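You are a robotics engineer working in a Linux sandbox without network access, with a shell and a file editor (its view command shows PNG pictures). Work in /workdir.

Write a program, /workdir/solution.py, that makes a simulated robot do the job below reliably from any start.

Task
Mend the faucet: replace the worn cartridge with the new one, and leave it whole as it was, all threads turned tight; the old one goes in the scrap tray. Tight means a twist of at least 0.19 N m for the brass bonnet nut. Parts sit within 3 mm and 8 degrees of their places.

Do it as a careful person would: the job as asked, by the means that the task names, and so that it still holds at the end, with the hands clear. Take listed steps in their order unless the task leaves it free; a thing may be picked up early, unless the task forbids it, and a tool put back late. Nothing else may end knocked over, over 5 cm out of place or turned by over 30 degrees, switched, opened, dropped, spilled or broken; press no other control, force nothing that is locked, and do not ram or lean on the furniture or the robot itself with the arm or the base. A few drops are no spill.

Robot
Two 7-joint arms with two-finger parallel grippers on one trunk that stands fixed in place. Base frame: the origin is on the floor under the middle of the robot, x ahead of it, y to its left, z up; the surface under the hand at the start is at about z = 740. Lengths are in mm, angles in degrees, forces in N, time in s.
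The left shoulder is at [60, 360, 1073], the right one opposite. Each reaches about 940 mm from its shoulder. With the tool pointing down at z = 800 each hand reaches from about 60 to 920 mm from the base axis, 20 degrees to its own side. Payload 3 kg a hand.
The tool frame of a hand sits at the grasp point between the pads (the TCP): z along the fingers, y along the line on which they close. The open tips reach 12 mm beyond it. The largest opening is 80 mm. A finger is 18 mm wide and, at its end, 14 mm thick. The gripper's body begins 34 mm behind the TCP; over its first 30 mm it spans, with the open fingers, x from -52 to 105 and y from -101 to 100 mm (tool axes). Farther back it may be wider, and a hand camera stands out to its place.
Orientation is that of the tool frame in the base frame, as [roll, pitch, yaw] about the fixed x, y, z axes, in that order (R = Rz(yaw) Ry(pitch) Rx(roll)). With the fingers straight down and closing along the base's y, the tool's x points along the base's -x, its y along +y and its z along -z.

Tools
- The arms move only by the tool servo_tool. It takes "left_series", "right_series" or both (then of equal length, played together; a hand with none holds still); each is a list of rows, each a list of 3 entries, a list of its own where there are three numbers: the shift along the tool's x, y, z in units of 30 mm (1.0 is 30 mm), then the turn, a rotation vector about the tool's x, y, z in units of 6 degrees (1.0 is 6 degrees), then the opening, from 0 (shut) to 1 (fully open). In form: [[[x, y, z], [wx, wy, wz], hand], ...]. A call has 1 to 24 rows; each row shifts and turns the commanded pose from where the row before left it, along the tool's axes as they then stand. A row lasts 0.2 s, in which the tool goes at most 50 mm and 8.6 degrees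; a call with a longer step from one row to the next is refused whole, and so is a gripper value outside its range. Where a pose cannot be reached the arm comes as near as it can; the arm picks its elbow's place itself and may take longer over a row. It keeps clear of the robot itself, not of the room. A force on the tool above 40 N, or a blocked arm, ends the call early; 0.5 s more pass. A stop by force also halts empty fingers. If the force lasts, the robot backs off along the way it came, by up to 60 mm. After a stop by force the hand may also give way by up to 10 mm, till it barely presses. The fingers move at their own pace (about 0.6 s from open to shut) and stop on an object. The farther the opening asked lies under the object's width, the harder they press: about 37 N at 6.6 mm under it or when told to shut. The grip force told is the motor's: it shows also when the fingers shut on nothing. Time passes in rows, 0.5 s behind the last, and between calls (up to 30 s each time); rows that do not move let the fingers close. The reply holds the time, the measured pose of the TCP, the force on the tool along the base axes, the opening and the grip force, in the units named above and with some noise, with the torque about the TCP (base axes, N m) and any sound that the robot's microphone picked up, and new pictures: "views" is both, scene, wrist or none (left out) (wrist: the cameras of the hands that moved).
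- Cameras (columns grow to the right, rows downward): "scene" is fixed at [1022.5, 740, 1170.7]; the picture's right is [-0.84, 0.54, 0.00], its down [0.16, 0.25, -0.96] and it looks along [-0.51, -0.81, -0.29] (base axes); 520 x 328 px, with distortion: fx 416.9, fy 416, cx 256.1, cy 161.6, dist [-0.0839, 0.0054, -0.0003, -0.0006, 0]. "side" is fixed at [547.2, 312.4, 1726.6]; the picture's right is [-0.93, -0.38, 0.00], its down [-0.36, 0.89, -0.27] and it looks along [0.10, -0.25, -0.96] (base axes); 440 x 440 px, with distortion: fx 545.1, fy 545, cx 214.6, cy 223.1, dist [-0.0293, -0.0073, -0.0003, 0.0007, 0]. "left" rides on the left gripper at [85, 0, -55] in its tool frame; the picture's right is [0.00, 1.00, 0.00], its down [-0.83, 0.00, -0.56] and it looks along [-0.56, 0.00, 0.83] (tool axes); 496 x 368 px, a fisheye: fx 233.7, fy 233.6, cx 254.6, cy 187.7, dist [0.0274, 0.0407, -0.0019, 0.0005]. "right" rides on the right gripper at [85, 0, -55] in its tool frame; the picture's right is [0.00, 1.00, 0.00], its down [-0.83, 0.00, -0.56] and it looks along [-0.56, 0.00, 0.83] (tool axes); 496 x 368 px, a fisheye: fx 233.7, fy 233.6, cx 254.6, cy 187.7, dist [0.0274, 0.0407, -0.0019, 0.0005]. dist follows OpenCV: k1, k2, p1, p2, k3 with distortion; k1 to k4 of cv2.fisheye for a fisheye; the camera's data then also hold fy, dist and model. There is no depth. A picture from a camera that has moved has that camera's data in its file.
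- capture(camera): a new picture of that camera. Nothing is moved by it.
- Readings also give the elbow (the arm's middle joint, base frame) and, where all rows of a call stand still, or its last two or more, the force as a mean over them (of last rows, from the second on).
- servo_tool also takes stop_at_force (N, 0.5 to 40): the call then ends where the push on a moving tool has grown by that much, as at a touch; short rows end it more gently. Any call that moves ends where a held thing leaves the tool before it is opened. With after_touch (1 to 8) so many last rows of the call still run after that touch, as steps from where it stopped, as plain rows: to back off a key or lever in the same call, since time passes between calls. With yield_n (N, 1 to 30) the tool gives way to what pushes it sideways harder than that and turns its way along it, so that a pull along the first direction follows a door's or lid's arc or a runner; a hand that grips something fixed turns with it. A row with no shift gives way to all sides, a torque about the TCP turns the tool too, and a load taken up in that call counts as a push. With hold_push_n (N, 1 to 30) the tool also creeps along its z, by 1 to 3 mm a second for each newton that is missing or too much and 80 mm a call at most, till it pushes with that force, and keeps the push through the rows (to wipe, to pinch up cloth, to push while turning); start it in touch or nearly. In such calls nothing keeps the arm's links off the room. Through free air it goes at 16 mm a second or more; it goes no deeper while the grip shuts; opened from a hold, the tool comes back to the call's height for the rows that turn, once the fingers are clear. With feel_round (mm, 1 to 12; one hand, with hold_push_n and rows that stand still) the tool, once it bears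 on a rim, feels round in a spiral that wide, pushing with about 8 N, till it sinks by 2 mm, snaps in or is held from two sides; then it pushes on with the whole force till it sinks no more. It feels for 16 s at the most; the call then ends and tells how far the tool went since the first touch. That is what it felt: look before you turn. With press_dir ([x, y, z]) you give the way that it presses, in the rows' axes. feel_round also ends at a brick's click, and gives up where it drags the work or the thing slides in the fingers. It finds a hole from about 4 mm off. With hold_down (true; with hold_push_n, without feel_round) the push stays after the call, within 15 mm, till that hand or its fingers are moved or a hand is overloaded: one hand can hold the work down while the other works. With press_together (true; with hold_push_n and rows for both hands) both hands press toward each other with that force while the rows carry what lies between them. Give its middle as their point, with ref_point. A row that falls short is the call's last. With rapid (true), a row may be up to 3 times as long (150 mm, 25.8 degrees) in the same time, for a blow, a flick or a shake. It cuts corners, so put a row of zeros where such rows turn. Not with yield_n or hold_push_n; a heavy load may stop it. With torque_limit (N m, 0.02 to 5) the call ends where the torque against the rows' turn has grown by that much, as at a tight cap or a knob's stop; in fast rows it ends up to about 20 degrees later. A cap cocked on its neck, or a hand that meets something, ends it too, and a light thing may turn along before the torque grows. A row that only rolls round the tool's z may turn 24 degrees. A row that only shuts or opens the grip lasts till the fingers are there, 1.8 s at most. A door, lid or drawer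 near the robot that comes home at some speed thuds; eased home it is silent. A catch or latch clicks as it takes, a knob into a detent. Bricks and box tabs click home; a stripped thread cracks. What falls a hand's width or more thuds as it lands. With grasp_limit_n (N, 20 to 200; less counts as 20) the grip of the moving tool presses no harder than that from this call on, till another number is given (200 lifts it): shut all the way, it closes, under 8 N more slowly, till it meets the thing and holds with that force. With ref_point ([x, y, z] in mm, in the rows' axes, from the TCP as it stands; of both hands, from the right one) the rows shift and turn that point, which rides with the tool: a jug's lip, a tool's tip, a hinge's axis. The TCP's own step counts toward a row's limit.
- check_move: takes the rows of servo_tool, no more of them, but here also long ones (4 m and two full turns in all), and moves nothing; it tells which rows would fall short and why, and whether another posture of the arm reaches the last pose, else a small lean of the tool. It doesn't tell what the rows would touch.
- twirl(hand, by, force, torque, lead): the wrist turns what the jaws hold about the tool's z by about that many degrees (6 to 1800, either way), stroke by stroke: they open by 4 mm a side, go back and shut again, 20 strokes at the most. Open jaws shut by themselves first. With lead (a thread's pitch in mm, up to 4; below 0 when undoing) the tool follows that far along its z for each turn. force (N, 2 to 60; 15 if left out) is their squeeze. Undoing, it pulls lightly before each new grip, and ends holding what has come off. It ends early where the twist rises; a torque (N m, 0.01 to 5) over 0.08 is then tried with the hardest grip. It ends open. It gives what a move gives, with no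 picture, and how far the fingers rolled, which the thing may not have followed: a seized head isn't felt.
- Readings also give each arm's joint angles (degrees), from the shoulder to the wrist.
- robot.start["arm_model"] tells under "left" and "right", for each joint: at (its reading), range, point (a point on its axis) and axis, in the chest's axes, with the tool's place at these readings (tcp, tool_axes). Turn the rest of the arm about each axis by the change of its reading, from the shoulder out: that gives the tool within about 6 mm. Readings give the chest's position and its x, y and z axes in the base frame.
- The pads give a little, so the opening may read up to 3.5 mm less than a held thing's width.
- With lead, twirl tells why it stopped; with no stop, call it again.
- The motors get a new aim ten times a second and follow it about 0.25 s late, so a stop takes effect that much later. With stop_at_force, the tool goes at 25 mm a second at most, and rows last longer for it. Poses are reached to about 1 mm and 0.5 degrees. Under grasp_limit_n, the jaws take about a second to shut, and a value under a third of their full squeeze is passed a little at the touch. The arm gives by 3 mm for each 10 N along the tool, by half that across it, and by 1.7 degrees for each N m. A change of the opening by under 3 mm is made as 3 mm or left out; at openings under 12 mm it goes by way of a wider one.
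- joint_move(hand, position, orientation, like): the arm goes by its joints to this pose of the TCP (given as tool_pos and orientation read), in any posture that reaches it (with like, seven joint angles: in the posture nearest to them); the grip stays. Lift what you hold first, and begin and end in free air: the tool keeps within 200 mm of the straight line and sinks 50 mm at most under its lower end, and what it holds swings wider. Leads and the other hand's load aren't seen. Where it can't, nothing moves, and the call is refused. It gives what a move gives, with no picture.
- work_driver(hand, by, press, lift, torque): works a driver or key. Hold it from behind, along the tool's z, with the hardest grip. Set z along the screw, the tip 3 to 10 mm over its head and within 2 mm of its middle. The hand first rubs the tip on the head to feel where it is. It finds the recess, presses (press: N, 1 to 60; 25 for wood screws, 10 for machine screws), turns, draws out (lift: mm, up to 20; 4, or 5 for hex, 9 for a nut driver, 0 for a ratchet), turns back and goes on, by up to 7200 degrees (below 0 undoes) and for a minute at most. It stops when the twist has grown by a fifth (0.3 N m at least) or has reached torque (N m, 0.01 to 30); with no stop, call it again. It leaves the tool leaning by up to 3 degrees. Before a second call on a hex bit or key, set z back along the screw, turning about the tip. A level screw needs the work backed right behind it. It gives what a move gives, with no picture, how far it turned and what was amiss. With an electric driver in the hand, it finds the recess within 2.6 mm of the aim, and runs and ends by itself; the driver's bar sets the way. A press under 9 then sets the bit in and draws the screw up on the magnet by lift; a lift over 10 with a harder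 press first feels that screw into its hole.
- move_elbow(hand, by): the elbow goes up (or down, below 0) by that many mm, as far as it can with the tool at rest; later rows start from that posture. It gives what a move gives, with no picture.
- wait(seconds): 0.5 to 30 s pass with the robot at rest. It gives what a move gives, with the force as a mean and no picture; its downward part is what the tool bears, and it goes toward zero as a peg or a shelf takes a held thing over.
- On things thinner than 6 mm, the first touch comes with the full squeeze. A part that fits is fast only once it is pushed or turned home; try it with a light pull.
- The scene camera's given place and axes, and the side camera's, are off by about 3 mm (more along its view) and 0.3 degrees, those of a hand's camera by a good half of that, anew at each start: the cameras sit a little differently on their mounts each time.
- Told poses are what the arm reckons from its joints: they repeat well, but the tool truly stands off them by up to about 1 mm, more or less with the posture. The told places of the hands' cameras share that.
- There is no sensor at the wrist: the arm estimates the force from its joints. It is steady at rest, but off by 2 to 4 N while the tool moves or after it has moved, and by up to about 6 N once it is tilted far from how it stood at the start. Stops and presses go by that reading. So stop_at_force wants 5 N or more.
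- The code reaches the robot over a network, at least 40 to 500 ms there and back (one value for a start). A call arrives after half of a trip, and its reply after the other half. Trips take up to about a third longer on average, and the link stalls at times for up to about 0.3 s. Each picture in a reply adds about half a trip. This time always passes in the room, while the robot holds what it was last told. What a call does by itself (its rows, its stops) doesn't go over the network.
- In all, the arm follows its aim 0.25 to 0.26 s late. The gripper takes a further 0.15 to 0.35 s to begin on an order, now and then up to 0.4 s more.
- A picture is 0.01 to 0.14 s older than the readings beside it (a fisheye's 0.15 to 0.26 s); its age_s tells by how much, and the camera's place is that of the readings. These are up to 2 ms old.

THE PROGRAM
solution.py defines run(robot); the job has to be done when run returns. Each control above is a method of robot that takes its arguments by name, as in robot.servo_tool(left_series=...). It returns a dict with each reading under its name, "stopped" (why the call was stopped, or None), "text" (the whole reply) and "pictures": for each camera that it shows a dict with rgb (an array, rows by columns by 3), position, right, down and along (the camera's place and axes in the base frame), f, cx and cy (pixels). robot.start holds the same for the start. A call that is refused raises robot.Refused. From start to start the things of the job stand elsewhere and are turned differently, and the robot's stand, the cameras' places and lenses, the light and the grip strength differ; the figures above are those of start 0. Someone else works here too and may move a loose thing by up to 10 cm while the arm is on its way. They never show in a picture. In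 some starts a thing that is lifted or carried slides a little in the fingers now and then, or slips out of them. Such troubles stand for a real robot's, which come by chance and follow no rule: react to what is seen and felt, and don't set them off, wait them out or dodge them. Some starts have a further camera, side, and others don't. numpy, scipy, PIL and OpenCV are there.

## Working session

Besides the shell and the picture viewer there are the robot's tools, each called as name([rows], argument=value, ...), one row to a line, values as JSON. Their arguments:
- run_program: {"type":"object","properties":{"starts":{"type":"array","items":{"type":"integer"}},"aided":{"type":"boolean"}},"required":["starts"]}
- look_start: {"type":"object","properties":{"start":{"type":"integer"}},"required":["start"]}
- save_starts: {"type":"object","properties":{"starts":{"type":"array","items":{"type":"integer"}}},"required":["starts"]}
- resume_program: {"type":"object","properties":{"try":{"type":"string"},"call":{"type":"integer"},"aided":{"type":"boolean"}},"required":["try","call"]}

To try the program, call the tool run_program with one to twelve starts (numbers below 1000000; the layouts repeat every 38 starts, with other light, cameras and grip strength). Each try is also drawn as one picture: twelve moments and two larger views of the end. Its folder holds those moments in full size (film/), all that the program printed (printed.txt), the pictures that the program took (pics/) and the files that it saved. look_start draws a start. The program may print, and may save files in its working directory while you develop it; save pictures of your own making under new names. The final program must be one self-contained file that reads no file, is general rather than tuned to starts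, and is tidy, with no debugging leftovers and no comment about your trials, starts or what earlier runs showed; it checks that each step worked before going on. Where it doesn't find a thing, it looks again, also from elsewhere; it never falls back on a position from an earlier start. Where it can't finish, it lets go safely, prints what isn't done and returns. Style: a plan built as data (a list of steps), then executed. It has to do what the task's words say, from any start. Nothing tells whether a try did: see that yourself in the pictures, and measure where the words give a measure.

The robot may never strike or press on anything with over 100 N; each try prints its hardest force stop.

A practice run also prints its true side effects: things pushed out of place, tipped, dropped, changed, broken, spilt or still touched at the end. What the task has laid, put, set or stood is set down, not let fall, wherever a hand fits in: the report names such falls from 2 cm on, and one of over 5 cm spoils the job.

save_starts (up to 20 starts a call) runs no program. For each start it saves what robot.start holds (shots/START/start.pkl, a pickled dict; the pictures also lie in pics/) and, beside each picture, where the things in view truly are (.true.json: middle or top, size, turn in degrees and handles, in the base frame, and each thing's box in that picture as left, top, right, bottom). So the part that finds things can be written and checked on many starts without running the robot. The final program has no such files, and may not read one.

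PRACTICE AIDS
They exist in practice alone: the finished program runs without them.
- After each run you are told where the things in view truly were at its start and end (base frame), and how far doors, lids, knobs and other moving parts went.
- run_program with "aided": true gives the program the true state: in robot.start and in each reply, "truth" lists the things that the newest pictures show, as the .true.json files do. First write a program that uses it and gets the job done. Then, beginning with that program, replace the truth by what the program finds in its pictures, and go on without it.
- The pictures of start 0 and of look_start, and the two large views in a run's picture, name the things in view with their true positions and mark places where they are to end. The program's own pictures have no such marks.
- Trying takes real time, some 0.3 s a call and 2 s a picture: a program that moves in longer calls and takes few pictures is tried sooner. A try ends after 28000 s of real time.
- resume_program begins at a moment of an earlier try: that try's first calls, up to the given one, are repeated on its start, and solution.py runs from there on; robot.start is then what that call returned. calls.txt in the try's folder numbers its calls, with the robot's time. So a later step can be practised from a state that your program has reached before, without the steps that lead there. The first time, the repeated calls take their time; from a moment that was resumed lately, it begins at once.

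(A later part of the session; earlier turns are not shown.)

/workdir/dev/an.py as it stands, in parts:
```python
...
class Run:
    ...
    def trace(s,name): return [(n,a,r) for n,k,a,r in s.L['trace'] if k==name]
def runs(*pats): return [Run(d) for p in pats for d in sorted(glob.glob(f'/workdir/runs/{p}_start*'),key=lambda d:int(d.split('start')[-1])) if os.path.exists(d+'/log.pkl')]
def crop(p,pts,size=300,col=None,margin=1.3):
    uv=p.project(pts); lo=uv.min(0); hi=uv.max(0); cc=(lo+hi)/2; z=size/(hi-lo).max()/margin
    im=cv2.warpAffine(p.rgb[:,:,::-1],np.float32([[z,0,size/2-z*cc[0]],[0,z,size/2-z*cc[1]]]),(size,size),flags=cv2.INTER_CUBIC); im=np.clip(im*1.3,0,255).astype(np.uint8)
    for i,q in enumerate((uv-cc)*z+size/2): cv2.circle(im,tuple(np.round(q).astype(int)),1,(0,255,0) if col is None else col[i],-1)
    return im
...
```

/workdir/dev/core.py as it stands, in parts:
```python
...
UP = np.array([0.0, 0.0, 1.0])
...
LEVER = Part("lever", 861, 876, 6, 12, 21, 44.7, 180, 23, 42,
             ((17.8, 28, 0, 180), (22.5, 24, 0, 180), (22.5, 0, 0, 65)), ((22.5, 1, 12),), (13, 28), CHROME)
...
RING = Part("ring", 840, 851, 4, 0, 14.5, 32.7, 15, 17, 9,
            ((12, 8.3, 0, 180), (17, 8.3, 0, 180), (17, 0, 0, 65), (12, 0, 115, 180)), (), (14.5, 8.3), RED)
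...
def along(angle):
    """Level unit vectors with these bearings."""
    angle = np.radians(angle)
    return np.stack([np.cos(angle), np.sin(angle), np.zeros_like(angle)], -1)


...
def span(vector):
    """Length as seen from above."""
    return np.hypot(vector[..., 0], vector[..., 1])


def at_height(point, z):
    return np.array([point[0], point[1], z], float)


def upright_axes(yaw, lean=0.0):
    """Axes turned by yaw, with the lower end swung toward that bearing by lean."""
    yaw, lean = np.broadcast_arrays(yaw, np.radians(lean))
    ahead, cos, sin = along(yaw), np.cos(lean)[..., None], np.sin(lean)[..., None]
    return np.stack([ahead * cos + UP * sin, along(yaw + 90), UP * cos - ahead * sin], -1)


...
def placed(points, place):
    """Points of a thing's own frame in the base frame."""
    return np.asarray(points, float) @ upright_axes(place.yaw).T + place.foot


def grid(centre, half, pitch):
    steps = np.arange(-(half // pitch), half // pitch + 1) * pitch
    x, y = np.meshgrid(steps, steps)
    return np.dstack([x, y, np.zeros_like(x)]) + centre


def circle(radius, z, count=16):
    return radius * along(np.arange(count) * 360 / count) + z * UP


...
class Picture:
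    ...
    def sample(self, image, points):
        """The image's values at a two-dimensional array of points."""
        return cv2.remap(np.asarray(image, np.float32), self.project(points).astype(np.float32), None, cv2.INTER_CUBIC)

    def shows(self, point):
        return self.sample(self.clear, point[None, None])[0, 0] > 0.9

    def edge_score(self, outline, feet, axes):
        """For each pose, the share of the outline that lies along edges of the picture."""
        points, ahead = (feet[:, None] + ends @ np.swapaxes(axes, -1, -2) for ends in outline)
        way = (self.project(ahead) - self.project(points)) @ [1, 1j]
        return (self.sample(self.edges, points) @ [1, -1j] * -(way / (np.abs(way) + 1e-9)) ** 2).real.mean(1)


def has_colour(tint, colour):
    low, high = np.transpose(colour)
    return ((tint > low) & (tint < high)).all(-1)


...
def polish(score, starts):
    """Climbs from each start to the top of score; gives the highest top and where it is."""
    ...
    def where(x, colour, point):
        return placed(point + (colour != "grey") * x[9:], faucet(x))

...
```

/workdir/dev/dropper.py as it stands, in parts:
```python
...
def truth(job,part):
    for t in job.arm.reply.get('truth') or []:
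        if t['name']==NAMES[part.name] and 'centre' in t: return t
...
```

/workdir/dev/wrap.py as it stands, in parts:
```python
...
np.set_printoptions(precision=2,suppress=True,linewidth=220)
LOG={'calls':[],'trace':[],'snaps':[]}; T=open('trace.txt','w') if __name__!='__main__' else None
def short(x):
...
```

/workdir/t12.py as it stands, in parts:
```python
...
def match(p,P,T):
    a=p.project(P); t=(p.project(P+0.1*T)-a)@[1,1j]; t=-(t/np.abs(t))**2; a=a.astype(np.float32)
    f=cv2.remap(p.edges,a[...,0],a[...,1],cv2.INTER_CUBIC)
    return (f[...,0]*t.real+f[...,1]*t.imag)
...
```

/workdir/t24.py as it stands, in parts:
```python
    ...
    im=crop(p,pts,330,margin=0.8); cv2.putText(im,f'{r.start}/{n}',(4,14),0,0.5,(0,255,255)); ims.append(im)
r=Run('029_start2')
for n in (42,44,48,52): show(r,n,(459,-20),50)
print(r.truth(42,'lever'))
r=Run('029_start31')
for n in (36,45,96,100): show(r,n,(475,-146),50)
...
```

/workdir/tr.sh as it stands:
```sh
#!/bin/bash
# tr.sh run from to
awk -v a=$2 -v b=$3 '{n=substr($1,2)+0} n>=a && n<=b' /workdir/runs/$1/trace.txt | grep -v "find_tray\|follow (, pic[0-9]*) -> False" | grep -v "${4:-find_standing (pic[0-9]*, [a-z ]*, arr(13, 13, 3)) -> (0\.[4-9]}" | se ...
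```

run_program(starts=[22,9,12,24,33,5], aided=true)

```text
start 22: the program ran to its end; ended at 272 s after 155 calls; force stops 0; side effects: none; picture: runs/035_start22/film.png
truly, at the start (base frame, mm): new cartridge middle [455.0, -47.0, 777.0], turned 11.0 degrees; faucet lever middle [608.0, 0.0, 879.0], turned -135.0 degrees; chrome dome middle [583.0, -25.0, 834.0], turned -135.0 degrees; scrap tray top [631.0, 186.0, 744.0], turned -118.0 degrees; scrap tray middle [631.0, 186.0, 752.0], turned -118.0 degrees; blue liner tile middle [710.0, 286.0, 748.0], turned -45.0 degrees; green tile middle [729.0, 356.0, 745.0], turned -135.0 degrees
truly, at the end (base frame, mm): new cartridge middle [445.0, 43.0, 755.0], turned 4.0 degrees; faucet lever middle [608.0, 0.0, 879.0], turned -135.0 degrees; chrome dome middle [583.0, -25.0, 834.0], turned -135.0 degrees; scrap tray top [631.0, 186.0, 744.0], turned -118.0 degrees; scrap tray middle [631.0, 186.0, 752.0], turned -118.0 degrees; faucet leaflet middle [883.0, -106.0, 873.0], turned -123.0 degrees; blue liner tile middle [805.0, 190.0, 748.0], turned -45.0 degrees
[42] While trying to drop: the arm was stopped (stopped in row 4 (left hand): the held thing left the tool; the commanded pose is now the measured one).
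[80] While trying to drop: the new cartridge is not to be seen.
[117] While trying to drop: the new cartridge is not to be seen.
[154] While trying to drop: the new cartridge is not to be seen.
[155] Not done: drop; drop; drop; drop; drop; drop; photos.

start 9: the program ran to its end; ended at 348 s after 199 calls; force stops 0; side effects: mixer worn was dropped, not set down; mixer lever was dropped, not set down; mixer nut was dropped, not set down; picture: runs/035_start9/film.png
truly, at the start (base frame, mm): new cartridge middle [510.0, -20.0, 777.0], turned -27.0 degrees; faucet lever middle [644.0, -35.0, 879.0], turned -135.0 degrees; chrome dome middle [619.0, -60.0, 834.0], turned -135.0 degrees; scrap tray top [717.0, 122.0, 744.0], turned -132.0 degrees; blue liner tile middle [745.0, 250.0, 748.0], turned -45.0 degrees; scrap tray middle [717.0, 122.0, 752.0], turned -132.0 degrees; green tile middle [764.0, 320.0, 745.0], turned -135.0 degrees; patterned tile middle [820.0, 264.0, 745.0], turned 45.0 degrees; green tile middle [820.0, 376.0, 745.0], turned -135.0 degrees; blue liner tile middle [841.0, 155.0, 748.0], turned -45.0 degrees
truly, at the end (base frame, mm): new cartridge middle [587.0, 19.0, 756.0], turned 126.0 degrees; limit ring middle [480.0, 7.0, 744.0], turned 171.0 degrees; faucet lever middle [695.0, 276.0, 754.0], turned -88.0 degrees; brass bonnet nut middle [442.0, -41.0, 761.0], turned -153.0 degrees; chrome dome middle [543.0, -157.0, 764.0], turned -96.0 degrees; worn cartridge middle [551.0, 76.0, 777.0], turned 120.0 degrees; scrap tray top [717.0, 122.0, 744.0], turned -132.0 degrees; scrap tray middle [717.0, 122.0, 752.0], turned -132.0 degrees; blue liner tile middle [746.0, 250.0, 748.0], turned -45.0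 degrees; blue liner tile middle [841.0, 155.0, 748.0], turned -45.0 degrees; green tile middle [764.0, 320.0, 745.0], turned -135.0 degrees; patterned tile middle [820.0, 264.0, 745.0], turned 45.0 degrees; long white tile middle [894.0, 190.0, 745.0], turned -45.0 degrees; green tile middle [820.0, 376.0, 745.0], turned -135.0 degrees; patterned tile middle [876.0, 320.0, 745.0], turned -135.0 degrees
[199] The faucet is mended.

start 12: the program ran to its end; ended at 311 s after 188 calls; force stops 0; side effects: mixer nut on the floor; mixer dome on the floor; mixer lever on the floor; mixer worn was dropped, not set down; mixer nut was dropped, not set down; picture: runs/035_start12/film.png
truly, at the start (base frame, mm): new cartridge middle [597.0, -69.0, 777.0], turned 156.0 degrees; faucet lever middle [714.0, -106.0, 879.0], turned -135.0 degrees; chrome dome middle [689.0, -131.0, 834.0], turned -135.0 degrees; scrap tray top [700.0, 50.0, 744.0], turned -131.0 degrees; scrap tray middle [700.0, 50.0, 752.0], turned -131.0 degrees
truly, at the end (base frame, mm): new cartridge middle [497.0, -162.0, 756.0], turned 27.0 degrees; limit ring middle [495.0, -61.0, 744.0], turned 167.0 degrees; faucet lever middle [826.0, -456.0, 20.0], turned 27.0 degrees; chrome dome middle [224.0, -245.0, 28.0], turned 51.0 degrees; worn cartridge middle [712.0, -298.0, 756.0], turned -166.0 degrees; scrap tray top [700.0, 50.0, 744.0], turned -131.0 degrees; faucet leaflet middle [1004.0, -258.0, 873.0], turned -145.0 degrees; scrap tray middle [700.0, 50.0, 752.0], turned -131.0 degrees
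[188] The faucet is mended.

start 24: the program ran to its end; ended at 51 s after 33 calls; force stops 0; side effects: none; picture: runs/035_start24/film.png
truly, at the start (base frame, mm): new cartridge middle [627.0, -86.0, 777.0], turned 8.0 degrees; faucet lever middle [644.0, 36.0, 879.0], turned -135.0 degrees; chrome dome middle [619.0, 11.0, 834.0], turned -135.0 degrees; scrap tray top [582.0, 153.0, 744.0], turned -112.0 degrees; scrap tray middle [582.0, 153.0, 752.0], turned -112.0 degrees
truly, at the end (base frame, mm): new cartridge middle [627.0, -86.0, 777.0], turned 8.0 degrees; faucet lever middle [644.0, 36.0, 879.0], turned -135.0 degrees; chrome dome middle [619.0, 11.0, 834.0], turned -135.0 degrees; scrap tray top [582.0, 153.0, 744.0], turned -112.0 degrees; faucet leaflet middle [921.0, -50.0, 873.0], turned -130.0 degrees; scrap tray middle [582.0, 153.0, 752.0], turned -112.0 degrees
[32] While trying to drop: there is no room for the hand with the new cartridge.
[32] While trying to drop: there is no room for the hand with the new cartridge.
[32] While trying to drop: there is no room for the hand with the new cartridge.
[32] While trying to drop: there is no room for the hand with the new cartridge.
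[33] Not done: drop; drop; drop; drop; drop; drop; photos.

start 33: the program ran to its end; ended at 308 s after 176 calls; force stops 0; side effects: mixer dome on the floor; mixer worn was dropped, not set down; picture: runs/035_start33/film.png
truly, at the start (base frame, mm): new cartridge middle [663.0, 117.0, 777.0], turned -134.0 degrees; faucet lever middle [644.0, -35.0, 879.0], turned -135.0 degrees; chrome dome middle [619.0, -60.0, 834.0], turned -135.0 degrees; scrap tray top [525.0, 69.0, 744.0], turned -130.0 degrees; scrap tray middle [525.0, 69.0, 752.0], turned -130.0 degrees; blue liner tile middle [745.0, 250.0, 748.0], turned -45.0 degrees; green tile middle [764.0, 320.0, 745.0], turned -135.0 degrees
truly, at the end (base frame, mm): 
[176] The faucet is mended.

start 5: the program ran to its end; ended at 287 s after 155 calls; force stops 0; side effects: mixer cartridge on the floor; picture: runs/035_start5/film.png
truly, at the start (base frame, mm): new cartridge middle [437.0, 3.0, 777.0], turned 56.0 degrees; faucet lever middle [644.0, -35.0, 879.0], turned -135.0 degrees; chrome dome middle [619.0, -60.0, 834.0], turned -135.0 degrees; scrap tray top [661.0, 122.0, 744.0], turned -168.0 degrees; scrap tray middle [661.0, 122.0, 752.0], turned -168.0 degrees; blue liner tile middle [745.0, 250.0, 748.0], turned -45.0 degrees; faucet leaflet middle [912.0, -207.0, 873.0], turned -124.0 degrees; green tile middle [764.0, 320.0, 745.0], turned -135.0 degrees
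truly, at the end (base frame, mm): new cartridge middle [480.0, 206.0, 19.0], turned 104.0 degrees; faucet lever middle [644.0, -35.0, 879.0], turned -135.0 degrees; chrome dome middle [619.0, -60.0, 834.0], turned -135.0 degrees; scrap tray top [661.0, 122.0, 744.0], turned -168.0 degrees; scrap tray middle [661.0, 122.0, 752.0], turned -168.0 degrees; faucet leaflet middle [912.0, -207.0, 873.0], turned -124.0 degrees; blue liner tile middle [841.0, 155.0, 748.0], turned -45.0 degrees
[41] While trying to drop: the arm was stopped (stopped in row 4 (left hand): the held thing left the tool; the commanded pose is now the measured one).
[80] While trying to drop: the new cartridge is not to be seen.
[117] While trying to drop: the new cartridge is not to be seen.
[154] While trying to drop: the new cartridge is not to be seen.
[155] Not done: drop; drop; drop; drop; drop; drop; photos.
```

```bash
cd /workdir; ./tr.sh 035_start22 35 43 | cut -c1-170; ./tr.sh 035_start5 35 42| cut -c1-170; grep -h "DROP\|lean cut" runs/035*/trace.txt | sed "s/'name.*'centre'//; s/'size[^y]*//" | cut -c1-200; ./tr.sh 031_start8 172 178
```

```text
[36]    mv3 t56.5 [454.2, -48.7, 846.9] [-180.0, -0.3, -166.5] F[-0.6, 0.2, -0.4] Tz0.09 g31.7   
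[37]    mv2 t57.4 [455.0, -48.5, 839.9] [-180.0, -0.2, -166.5] F[-0.3, 0.4, 0.4] Tz0.18 g31.7 {'saf': 7}  
[39]    mv1 t58.4 [454.9, -48.5, 839.9] [-180.0, -0.2, -166.5] F[-0.3, 0.4, 0.4] Tz0.18 g31.7   
[40]    mv9 t60.8 [454.7, -48.3, 803.9] [179.9, 0.2, -166.5] F[-1.1, 0.4, 0.1] Tz0.23 g31.7 {'saf': 7}  
[40] > grip (, new cartridge)
[41]    mv1 t62.0 [454.7, -48.3, 803.6] [179.9, 0.2, -166.5] F[-1.3, 0.4, 0.1] Tz0.23 g9.1   
[42]    mv4 t63.5 [454.0, -47.9, 935.3] [179.9, 0.2, -166.5] F[-0.3, -1.2, -0.8] Tz-0.08 g0.0  STOP row 4 : the held thing left the tool; the commanded pose is now the me
[42] PRINT While trying to drop: the arm was stopped (row 4 : the held thing left the tool; the commanded pose is now the measured one).
[43]    mv1 t65.1 [454.0, -47.9, 935.2] [179.9, 0.2, -166.5] F[-0.3, -1.1, -1.0] Tz-0.08 g79.9   
[43] > search (, new cartridge)
[35]    mv3 t57.9 [438.1, 1.3, 847.1] [-180.0, 0.1, 56.7] F[2.1, -1.9, 0.9] Tz-0.03 g32.1   
[36]    mv2 t59.0 [438.2, 2.7, 839.9] [-180.0, 0.1, 56.8] F[1.8, -1.0, 1.2] Tz0.12 g32.1 {'saf': 7}  
[38]    mv1 t60.3 [438.2, 1.6, 840.0] [-180.0, 0.1, 56.8] F[1.5, -1.2, 1.7] Tz0.03 g32.1   
[39]    mv9 t62.8 [438.0, 1.8, 803.9] [-180.0, 0.1, 56.8] F[1.4, 0.9, 0.6] Tz0.04 g32.1 {'saf': 7}  
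[39] > grip (, new cartridge)
[40]    mv1 t64.0 [438.0, 1.9, 803.8] [-180.0, 0.1, 56.8] F[1.2, 0.8, 0.7] Tz0.06 g9.0   
[41]    mv4 t65.5 [438.1, 1.9, 921.7] [180.0, -0.2, 56.8] F[0.0, -0.7, -0.7] Tz0.01 g0.0  STOP row 4 : the held thing left the tool; the commanded pose is now the measure
[41] PRINT While trying to drop: the arm was stopped (row 4 : the held thing left the tool; the commanded pose is now the measured one).
[42]    mv1 t67.0 [437.9, 1.8, 921.9] [180.0, -0.2, 56.8] F[-0.3, -0.8, -0.7] Tz-0.07 g79.8   ['heard: thud']
[42] > search (, new cartridge)
[49] DROP new cartridge lean -80 at [ 614.98 -205.97  950.  ] -> {: [617.0, -179.0, 756.0], yaw': 31.0, 'tilt': 90, 'foot_top_z': [732.0, 781.0]}
[64] DROP lever lean -100 at [ 539.38 -141.17  950.  ] -> {: [826.0, -456.0, 20.0], yaw': 27.0, 'tilt': 0, 'foot_top_z': [0.0, 40.0]}
[79] DROP dome lean -80 at [ 647.38 -259.97  950.  ] -> {: [629.0, -250.0, 768.0], yaw': -106.0, 'tilt': 90, 'foot_top_z': [731.0, 805.0]}
[128] DROP nut lean -80 at [ 539.38 -141.17  950.  ] -> {: [-780.0, 775.0, 25.0], yaw': 112.0, 'tilt': 90, 'foot_top_z': [-9.0, 58.0]}
[143] DROP ring lean -135 at [ 550.18 -151.97  950.  ] -> {: [602.0, -194.0, 744.0], yaw': 161.0, 'tilt': 180, 'foot_top_z': [740.0, 749.0]}
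[158] DROP worn cartridge lean -135 at [ 539.38 -141.17  950.  ] -> {: [712.0, -298.0, 756.0], yaw': -166.0, 'tilt': 90, 'foot_top_z': [730.0, 782.0]}
[49] DROP new cartridge lean -95 at [ 532.86 -124.64  950.  ] -> {: [595.0, -198.0, 777.0], yaw': 43.0, 'tilt': 0, 'foot_top_z': [740.0, 814.0]}
[64] DROP lever lean -100 at [ 478.86 -103.04  950.  ] -> {: [548.0, -139.0, 760.0], yaw': -58.0, 'tilt': 0, 'foot_top_z': [740.0, 780.0]}
[79] DROP dome lean -80 at [489.66 -70.64 950.  ] -> None
[128] DROP nut lean -95 at [468.06 -70.64 950.  ] -> None
[143] DROP ring lean -95 at [489.66 -81.44 950.  ] -> None
[158] DROP worn cartridge lean -135 at [500.46 -59.84 950.  ] -> None
[48] DROP new cartridge lean -80 at [575.71  37.24 950.  ] -> {: [587.0, 19.0, 756.0], yaw': 126.0, 'tilt': 90, 'foot_top_z': [730.0, 782.0]}
[63] DROP lever lean -140 at [543.31  80.44 950.  ] -> {: [695.0, 276.0, 754.0], yaw': -88.0, 'tilt': 174, 'foot_top_z': [727.0, 780.0]}
[78] DROP dome lean -95 at [ 510.91 -113.96  950.  ] -> {: [543.0, -157.0, 764.0], yaw': -96.0, 'tilt': 180, 'foot_top_z': [740.0, 788.0]}
[127] DROP nut lean -80 at [586.51 102.04 950.  ] -> {: [442.0, -41.0, 761.0], yaw': -153.0, 'tilt': 0, 'foot_top_z': [740.0, 782.0]}
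[142] DROP ring lean -80 at [532.51  69.64 950.  ] -> {: [480.0, 7.0, 744.0], yaw': 171.0, 'tilt': 0, 'foot_top_z': [740.0, 749.0]}
[157] DROP worn cartridge lean -135 at [575.71  91.24 950.  ] -> {: [551.0, 76.0, 777.0], yaw': 120.0, 'tilt': 0, 'foot_top_z': [740.0, 814.0]}
[173]    mv1 t323.9 [819.9, -202.1, 775.1] [-180.0, 0.0, 149.9] F[-0.6, 0.9, 0.2] Tz-0.06 g56.0   
[174]    mv6 t325.9 [820.1, -202.6, 754.7] [-180.0, 0.0, 149.9] F[0.6, 1.1, 1.3] Tz-0.01 g56.0 {'saf': 7}  
[174] > grip (, ring)
[175]    mv1 t327.7 [820.1, -202.7, 754.9] [-180.0, 0.0, 149.9] F[0.5, 1.1, 1.4] Tz-0.03 g33.2   
[176]    mv6 t329.8 [820.0, -202.8, 934.1] [-179.9, -0.1, 149.9] F[0.1, 1.4, -1.4] Tz-0.16 g33.2   
[177]    mv14 t331.7 [760.5, -170.0, 935.4] [-180.0, 0.3, -169.3] F[1.4, -0.3, 0.2] Tz-0.11 g0.0  STOP row 6 : the held thing left the tool; the commanded pose is now the measured one ['heard: thud']
[177] PRINT While trying to put the ring back: the ring slipped out of the jaws.
[178]    mv1 t333.4 [760.4, -170.0, 935.5] [-179.9, 0.4, -169.3] F[0.6, 0.9, 0.5] Tz-0.11 g80.0   
[178] > search (, ring)
```

```bash
cd /workdir; cat > t28.py <<'E'
from dev.an import *
def fallen(r):
    out=[]
    for n in sorted(r.L['mount']):
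        for name in PARTS:
            t=r.truth(n,name)
            if t and t['tilt']>20 and t['centre'][2]>700 and t['centre'][2]<800: out.append((n,name,t))
    return out
if __name__=='__main__':
    ims=[]
    for r in runs('034','035')+[Run('029_start2'),Run('029_start31')]:
        F=fallen(r)
        for name in PARTS:
            c=[(span(np.array(t['centre'])-r.L['mount'][n][2][0])+abs(r.L['mount'][n][2][0][2]-935)/2,n,t) for n,k,t in F if k==name]
            c=sorted(c,key=lambda a:a[0])[:3]
            if c: print(r.name,name,[(n,int(d)) for d,n,t in c],c[0][2]['centre'],c[0][2]['tilt'],c[0][2]['yaw'])
            for d,n,t in c:
                p=r.pic(n); im=crop(p,np.array(t['centre'])+np.array(list(product([-1,1],[-1,1],[0])))*(45 if name=='lever' else 32),200,margin=1.1)
                cv2.putText(im,f'{r.name[1:3]}_{r.start} {name[:4]} {n}',(2,12),0,0.45,(255,255,255)); ims.append(im)
    while len(ims)%6: ims.append(ims[0]*0)
    cv2.imwrite('view/f.png',np.vstack([np.hstack(ims[i:i+6]) for i in range(0,len(ims),6)]))
E
python t28.py
```

```text
034_start22 worn cartridge [(213, 5), (211, 5), (209, 6)] [467.0, 89.0, 755.0] 109 114.0
035_start9 lever [(171, 8), (175, 10), (173, 15)] [695.0, 276.0, 754.0] 174 -88.0
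035_start9 dome [(177, 4), (181, 9), (179, 12)] [543.0, -157.0, 764.0] 180 -96.0
035_start9 new cartridge [(169, 7), (167, 9), (165, 10)] [587.0, 19.0, 756.0] 90 126.0
035_start12 dome [(79, 27), (143, 134), (128, 148)] [629.0, -250.0, 768.0] 90 -106.0
035_start12 ring [(143, 74), (158, 99), (170, 158)] [602.0, -194.0, 744.0] 180 161.0
035_start12 new cartridge [(49, 34), (158, 54), (128, 54)] [617.0, -179.0, 756.0] 90 31.0
035_start12 worn cartridge [(188, 5), (186, 11), (184, 16)] [712.0, -298.0, 756.0] 90 -166.0
035_start22 new cartridge [(73, 128), (71, 128), (108, 128)] [445.0, 43.0, 755.0] 109 4.0
029_start2 lever [(378, 93), (384, 135), (61, 149)] [459.0, -27.0, 751.0] 177 60.0
029_start31 lever [(45, 172), (117, 187), (121, 187)] [475.0, -156.0, 753.0] 174 74.0
029_start31 nut [(146, 126), (121, 126), (117, 126)] [560.0, -182.0, 765.0] 90 36.0
```

View /workdir/view/f.png

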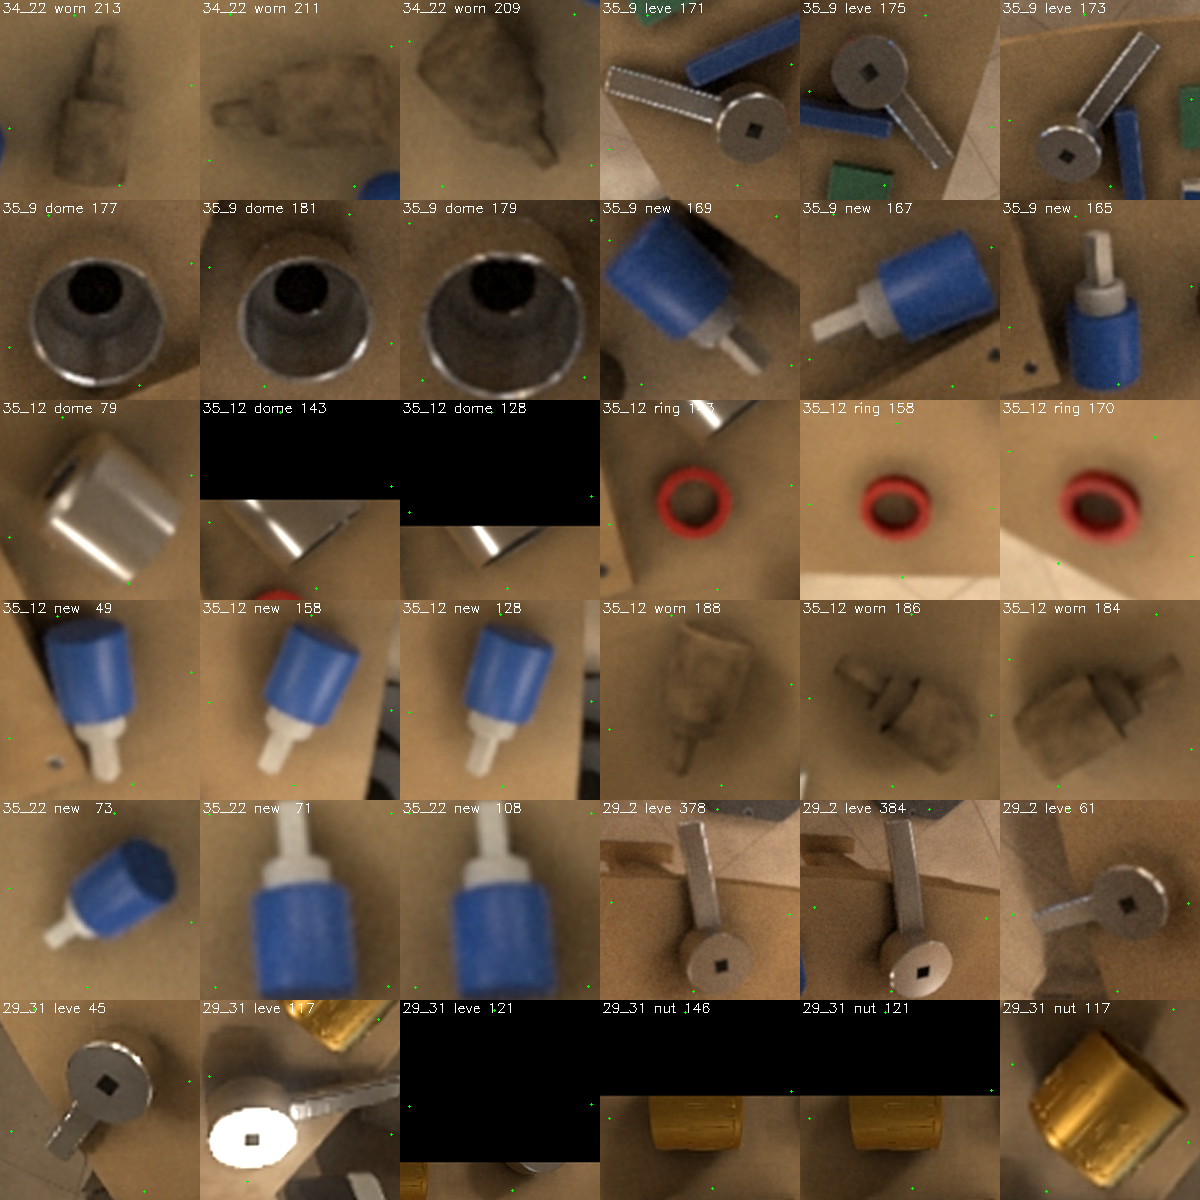

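```bash
cd /workdir; cat > t29.py <<'E'
from dev.an import *
# side views of a parked lever
ims=[]
for r in runs('031')[:8]:
    best=[]
    for n in sorted(r.L['mount']):
        t=r.truth(n,'lever')
        if not t or t['centre'][2]>770 or t['tilt']>3: continue
        yaw=t['yaw']+180; foot=at_height(np.array(t['centre'])-34.7*along(yaw),740)
        eye=np.array(r.L['calls'][n-1][2]['pictures'][r.L['mount'][n][0]]['position']); q=(eye-foot)@upright_axes(yaw)
        p=None
        el=np.degrees(np.arctan2(q[2]-25,abs(q[1])))
        if np.linalg.norm(q)<230 and el<50 and abs(q[0]-30)<70:
            p=r.pic(n)
            if p.shows(foot) and p.shows(foot+80*along(yaw)+30*UP): best.append((np.linalg.norm(q)+2*el,n,foot,yaw,p))
    for _,n,foot,yaw,p in sorted(best,key=lambda a:a[0])[:1]:
        q=(p.place-foot)@upright_axes(yaw)
        x,z=np.meshgrid(np.arange(-30,100,0.25),np.arange(55,-10,-0.25)); y=np.sign(q[1])*8
        im=np.clip(p.sample(p.rgb,placed(np.dstack([x,x*0+y,z]),Place(foot,yaw)))*1.3,0,255).astype(np.uint8)[:,:,::-1].copy()
        for X in range(-20,100,10):
            for Z in range(0,50,10): cv2.circle(im,((X+30)*4,(55-Z)*4),1,(0,255,0),-1)
        ims.append(im); print(r.name,n,q)
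ims=ims[:4]
while len(ims)%2: ims.append(ims[0]*0)
cv2.imwrite('view/f.png',np.vstack([np.hstack(ims[i:i+2]) for i in range(0,len(ims),2)]))
E
python t29.py
```

```text
031_start4 177 [ 95.9  150.16  80.85]
```

View /workdir/view/f.png

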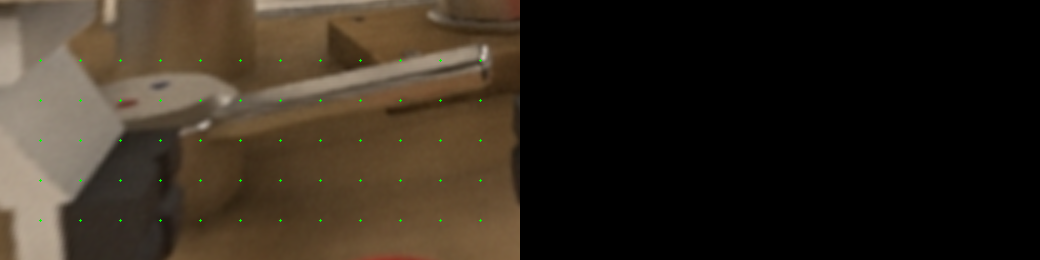

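```bash
cd /workdir; cat > dev/fall.py <<'E'
from core import *
from functools import lru_cache
PROFILE={'lever':((5,0),(22.5,0),(22.5,24),(17.8,28),(0,28),(0,15),(5,15)),
 'dome':((27,0),(28,0),(28,44.5),(24.8,48),(13.5,48),(13.5,45),(26,45)),
 'nut':((20.5,0),(24.8,0),(24.8,39),(23.7,41),(12.5,41),(12.5,37),(20.5,37)),
 'ring':((12,0),(17,0),(17,8.3),(12,8.3)),
 'new cartridge':((0,0),(17.3,0),(17.3,38),(11.8,38),(11.8,48.5),(5.3,48.5),(5.3,74),(0,74))}
PROFILE['worn cartridge']=PROFILE['new cartridge']
HANDLE=np.linspace([[26,-8,26],[26,8,26]],[[90,-8,37],[90,8,37]],20).reshape(-1,3)
Pose=namedtuple("Pose","middle axes")
def unit(v): return v/(np.linalg.norm(v,axis=-1,keepdims=True)+1e-9)
def half_height(part): return max(z for _,z in PROFILE[part.name])/2

@lru_cache(None)
def silhouette(part, angle, spacing):
    profile = np.array(PROFILE[part.name], float)
    eye = half_height(part) * UP + 240 * upright_axes(180.0, angle)[:, 2]
    points, ways = [], []
    for (radius, z), (next_radius, next_z) in zip(profile, np.roll(profile, -1, 0)):
        angles = np.linspace(0, 360, round(2 * np.pi * radius / spacing), endpoint=False)
        points.append(radius * along(angles) + z * UP)
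        ways.append(along(angles + 90))
        for sign in (1, -1) if next_radius == radius < eye[0] else ():
            heights = np.arange(z + spacing / 2, next_z, spacing)[:, None]
            points.append(radius * along(sign * np.degrees(np.arccos(radius / eye[0]))) + heights * UP)
            ways.append(np.ones_like(heights) * UP)
    points, ways = np.concatenate(points), np.concatenate(ways)
    sight = unit(eye - points)
    paths = points[:, None] + sight[:, None] * np.arange(1.5, 80, 0.5)[:, None]
    solid = cv2.erode(cv2.fillPoly(np.zeros((800, 300), np.uint8), [np.int32(10 * profile) + [0, 5]], 1), np.ones((5, 5)))
    hidden = cv2.remap(solid, np.float32(10 * span(paths)), np.float32(10 * paths[..., 2] + 5), cv2.INTER_NEAREST).any(1)
    shown = ~hidden & (np.abs((sight * ways).sum(1)) < 0.85)
    points = points[shown] - half_height(part) * UP
    return points, points + 0.1 * ways[shown]

def body_score(picture, part, middles, ups, spacing):
    sight = unit(picture.place - middles)
    cos = (sight * ups).sum(1)
    ahead = unit(sight - cos[:, None] * ups)
    axes = np.stack([ahead, np.cross(ups, ahead), ups], -1)
    angles = np.round(np.degrees(np.arccos(cos)) / 5) * 5
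    scores = np.zeros(len(middles))
    for angle in np.unique(angles):
        some = angles == angle
        scores[some] = picture.edge_score(silhouette(part, angle, spacing), middles[some], axes[some])
    return scores

def pose_score(pictures, part, middles, axes, spacing=3.0, handle=False):
    total = 0
    for picture in pictures:
        score = body_score(picture, part, middles, axes[:, :, 2], spacing)
        if handle:
            ends = HANDLE - half_height(part) * UP
            score = 0.7 * score + 0.3 * picture.edge_score((ends, ends + [0.1, 0, 0.017]), middles, axes)
        total += np.where(picture.sample(picture.clear, middles[:, None])[:, 0] > 0.9, score, 0.15)
    return total / len(pictures)

def depth(part, axes):
    """How far the part reaches under its middle."""
    radius, z = np.transpose(PROFILE[part.name])
    cos = axes[..., 2, 2, None]
    return (radius * np.sqrt(np.maximum(1 - cos ** 2, 0)) - (z - half_height(part)) * cos).max(-1)

def find_fallen(pictures, part, ground, tilts=(0, 90, 180), verbose=False):
    axes = np.array([upright_axes(float(yaw), tilt) for tilt in tilts for yaw in range(0, 360, 15 if tilt % 180 else 360)])
    probes = ground[:, None] + circle(0.6 * part.radius, half_height(part) if part is RING else part.radius, 8)
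    votes = sum(np.concatenate([has_colour(p.sample(p.tint, some), part.colour).mean(1) for some in np.array_split(probes, len(probes)//8000+1)]) for p in pictures)
    ground = ground[votes > 0.3 * len(pictures)]
    if not len(ground): return 0.0, None
    middles = (ground[:, None] + depth(part, axes)[:, None] * UP).reshape(-1, 3)
    axes = np.tile(axes, (len(ground), 1, 1))
    scores = np.concatenate([pose_score(pictures, part, middles[some], axes[some], 7.0)
                             for some in np.array_split(np.arange(len(axes)), len(axes) // 8000 + 1)])
    tops = []
    for _ in range(8):
        best = scores.argmax(); s0=scores[best]
        middle, start = middles[best], axes[best]
        scores[(np.linalg.norm(middles - middle, axis=1) < 8) & (axes[:, :, 2] @ start[:, 2] > 0.85)] = -1
        rolled = start @ upright_axes(np.arange(0.0, 360.0, 2.0))
        if part is LEVER:
            start = rolled[pose_score(pictures, part, np.tile(middle, (len(rolled), 1)), rolled, 7.0, True).argmax()]
        def posed(x):
            return middle + 2 * x[:, :3], start @ Rotation.from_rotvec(5 * x[:, 3:], degrees=True).as_matrix()
        score, x = polish(lambda x: pose_score(pictures, part, *posed(x), handle=part is LEVER), [np.zeros(6)])
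        tops.append((score, Pose(*(a[0] for a in posed(x[None])))))
        if verbose: print('   ',f'{s0:.2f} {score:.2f}',tops[-1][1].middle,tops[-1][1].axes[:,2])
    find_fallen.tops=tops; find_fallen.n=len(ground)
    return max(tops, key=lambda top: top[0])
E
cat > t30.py <<'E'
from dev.an import *
from fall import *
import time,re
from multiprocessing import Pool
def cases():
    out=[]
    for d in sorted(glob.glob('runs/03[4-9]_start*')):
        lines=open(d+'/trace.txt').read().split('\n')
        for l in lines:
            m=re.match(r'\[(\d+)\] PHOTO (.*)',l)
            if m: out.append((os.path.basename(d),m[2],int(m[1]),3))
    out+=[('029_start31','lever',40,0),('029_start31','nut',116,0),('029_start2','lever',41,0),('035_start22','new cartridge',44,0),('035_start12','dome',78,0)]
    return out
def show(p,part,pose):
    sight=unit(p.place-pose.middle); up=pose.axes[:,2]; cos=sight@up; ahead=unit(sight-cos*up); A=np.stack([ahead,np.cross(up,ahead),up],-1)
    pts=pose.middle+silhouette(part,np.round(np.degrees(np.arccos(cos))/5)*5,3.0)[0]@A.T
    if part is LEVER: pts=np.concatenate([pts,pose.middle+(HANDLE-14*UP)@pose.axes.T])
    return crop(p,pts,160)
def work(c):
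    name,pn,n0,k=c; r=Run(name); part=PARTS[pn]; ns=[n for n in sorted(r.L['mount']) if n>n0][:3]; P=[r.pic(n) for n in ns]
    ts=[r.truth(n,pn) for n in sorted(r.L['mount']) if n>n0]; t=[t for t in ts if t][0]; cen=np.array(t['centre'])
    if cen[2]<700: return None
    t0=time.process_time(); s,pose=find_fallen(P,part,grid(at_height(cen+[11.3,-20.7,0],740),R,3.0).reshape(-1,3),(0,90,109,180) if 'cart' in pn else (0,90,180))
    if pose is None: return f'{name} {pn} none',None
    rival=max([a for a,q in find_fallen.tops if np.linalg.norm(q.middle-pose.middle)>8 or q.axes[:,2]@pose.axes[:,2]<0.8],default=0)
    mid=pose.middle+(pose.axes@[34.7,0,6] if part is LEVER else 0)
    return f'{name:12} {pn:15} {s:.2f} rival {rival:.2f} err {mid-cen} tilt {np.degrees(np.arccos(pose.axes[2,2])):.0f}/{t["tilt"]} n{find_fallen.n} {time.process_time()-t0:.0f}s',show(P[0],part,pose)
R=int(sys.argv[1])
if __name__=='__main__':
    cv2.setNumThreads(1)
    with Pool(os.cpu_count()) as pool: res=[x for x in pool.map(work,cases(),1) if x]
    for s,_ in res: print(s)
    ims=[im for _,im in res if im is not None]
    while len(ims)%7: ims.append(ims[0]*0)
    cv2.imwrite('view/f.png',np.vstack([np.hstack(ims[i:i+7]) for i in range(0,len(ims),7)]))
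E
nproc; export OMP_NUM_THREADS=1 OPENBLAS_NUM_THREADS=1; time python t30.py 150
```

```text
2multiprocessing.pool.RemoteTraceback: 
"""
Traceback (most recent call last):
  File "/workdir/t30.py", line 21, in work
    ts=[r.truth(n,pn) for n in sorted(r.L['mount']) if n>n0]; t=[t for t in ts if t][0]; cen=np.array(t['centre'])
                                                                ~~~~~~~~~~~~~~~~~~~~^^^
IndexError: list index out of range
"""

The above exception was the direct cause of the following exception:

Traceback (most recent call last):
  File "/workdir/t30.py", line 31, in <module>
    with Pool(os.cpu_count()) as pool: res=[x for x in pool.map(work,cases(),1) if x]
                                                       ~~~~~~~~^^^^^^^^^^^^^^^^
IndexError: list index out of range

real	0m50.532s
user	1m35.241s
sys	0m0.398s
```

```bash
cd /workdir; sed -i "s/t=\[t for t in ts if t\]\[0\]; cen=np.array(t\['centre'\])/t=([t for t in ts if t]+[{'centre':[0,0,0]}])[0]; cen=np.array(t['centre'])/" t30.py; export OMP_NUM_THREADS=1 OPENBLAS_NUM_THREADS=1; time python t30.py 100
```

```text
034_start22  new cartridge   0.60 rival 0.22 err [-2.07 -0.84 -0.12] tilt 0/0 n33 1s
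034_start22  lever           0.56 rival 0.40 err [ 0.75 -0.93 -0.87] tilt 2/0 n4060 3s
034_start22  dome            0.49 rival 0.36 err [ 0.18 -0.6  -0.02] tilt 1/0 n4135 4s
034_start22  nut             0.65 rival 0.34 err [-0.57  0.33  0.51] tilt 1/0 n401 1s
034_start22  ring            0.78 rival 0.78 err [-0.41  0.05  0.21] tilt 179/0 n959 1s
034_start22  worn cartridge  0.67 rival 0.40 err [ 55.13 -44.41  21.91] tilt 1/109 n4451 5s
035_start12  new cartridge   0.70 rival 0.44 err [2.47 0.94 2.3 ] tilt 91/90 n215 1s
035_start12  ring            0.51 rival 0.51 err [0.74 0.27 1.03] tilt 1/180 n80 1s
035_start12  worn cartridge  0.42 rival 0.34 err [-0.46 -0.28  0.78] tilt 89/90 n4489 5s
035_start9   new cartridge   0.61 rival 0.40 err [-0.06  1.51  1.1 ] tilt 90/90 n210 1s
035_start9   lever           0.52 rival 0.30 err [ 0.58  0.73 -2.67] tilt 175/174 n4198 3s
035_start9   dome            0.50 rival 0.33 err [ 1.08 -0.28 -0.89] tilt 178/180 n4429 4s
035_start9   nut             0.59 rival 0.30 err [0.28 0.63 0.08] tilt 1/0 n386 1s
035_start9   ring            0.79 rival 0.79 err [ 0.31  0.11 -0.49] tilt 3/0 n129 1s
035_start9   worn cartridge  0.64 rival 0.45 err [ 36.17 -56.02 -20.4 ] tilt 91/0 n4359 5s
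029_start31  lever           0.32 rival 0.23 err [-0.92 -2.34 -1.81] tilt 176/174 n4488 3s
029_start31  nut             0.47 rival 0.46 err [-0.45  0.29  0.29] tilt 89/90 n373 1s
029_start2   lever           0.33 rival 0.29 err [-0.24  2.04  1.52] tilt 176/177 n4433 3s
035_start22  new cartridge   0.55 rival 0.26 err [-0.78  1.22  0.94] tilt 110/109 n202 1s
035_start12  dome            0.28 rival 0.26 err [-2.86  0.44  0.31] tilt 92/90 n4360 3s
real	0m25.279s
user	0m48.283s
sys	0m0.207s
```

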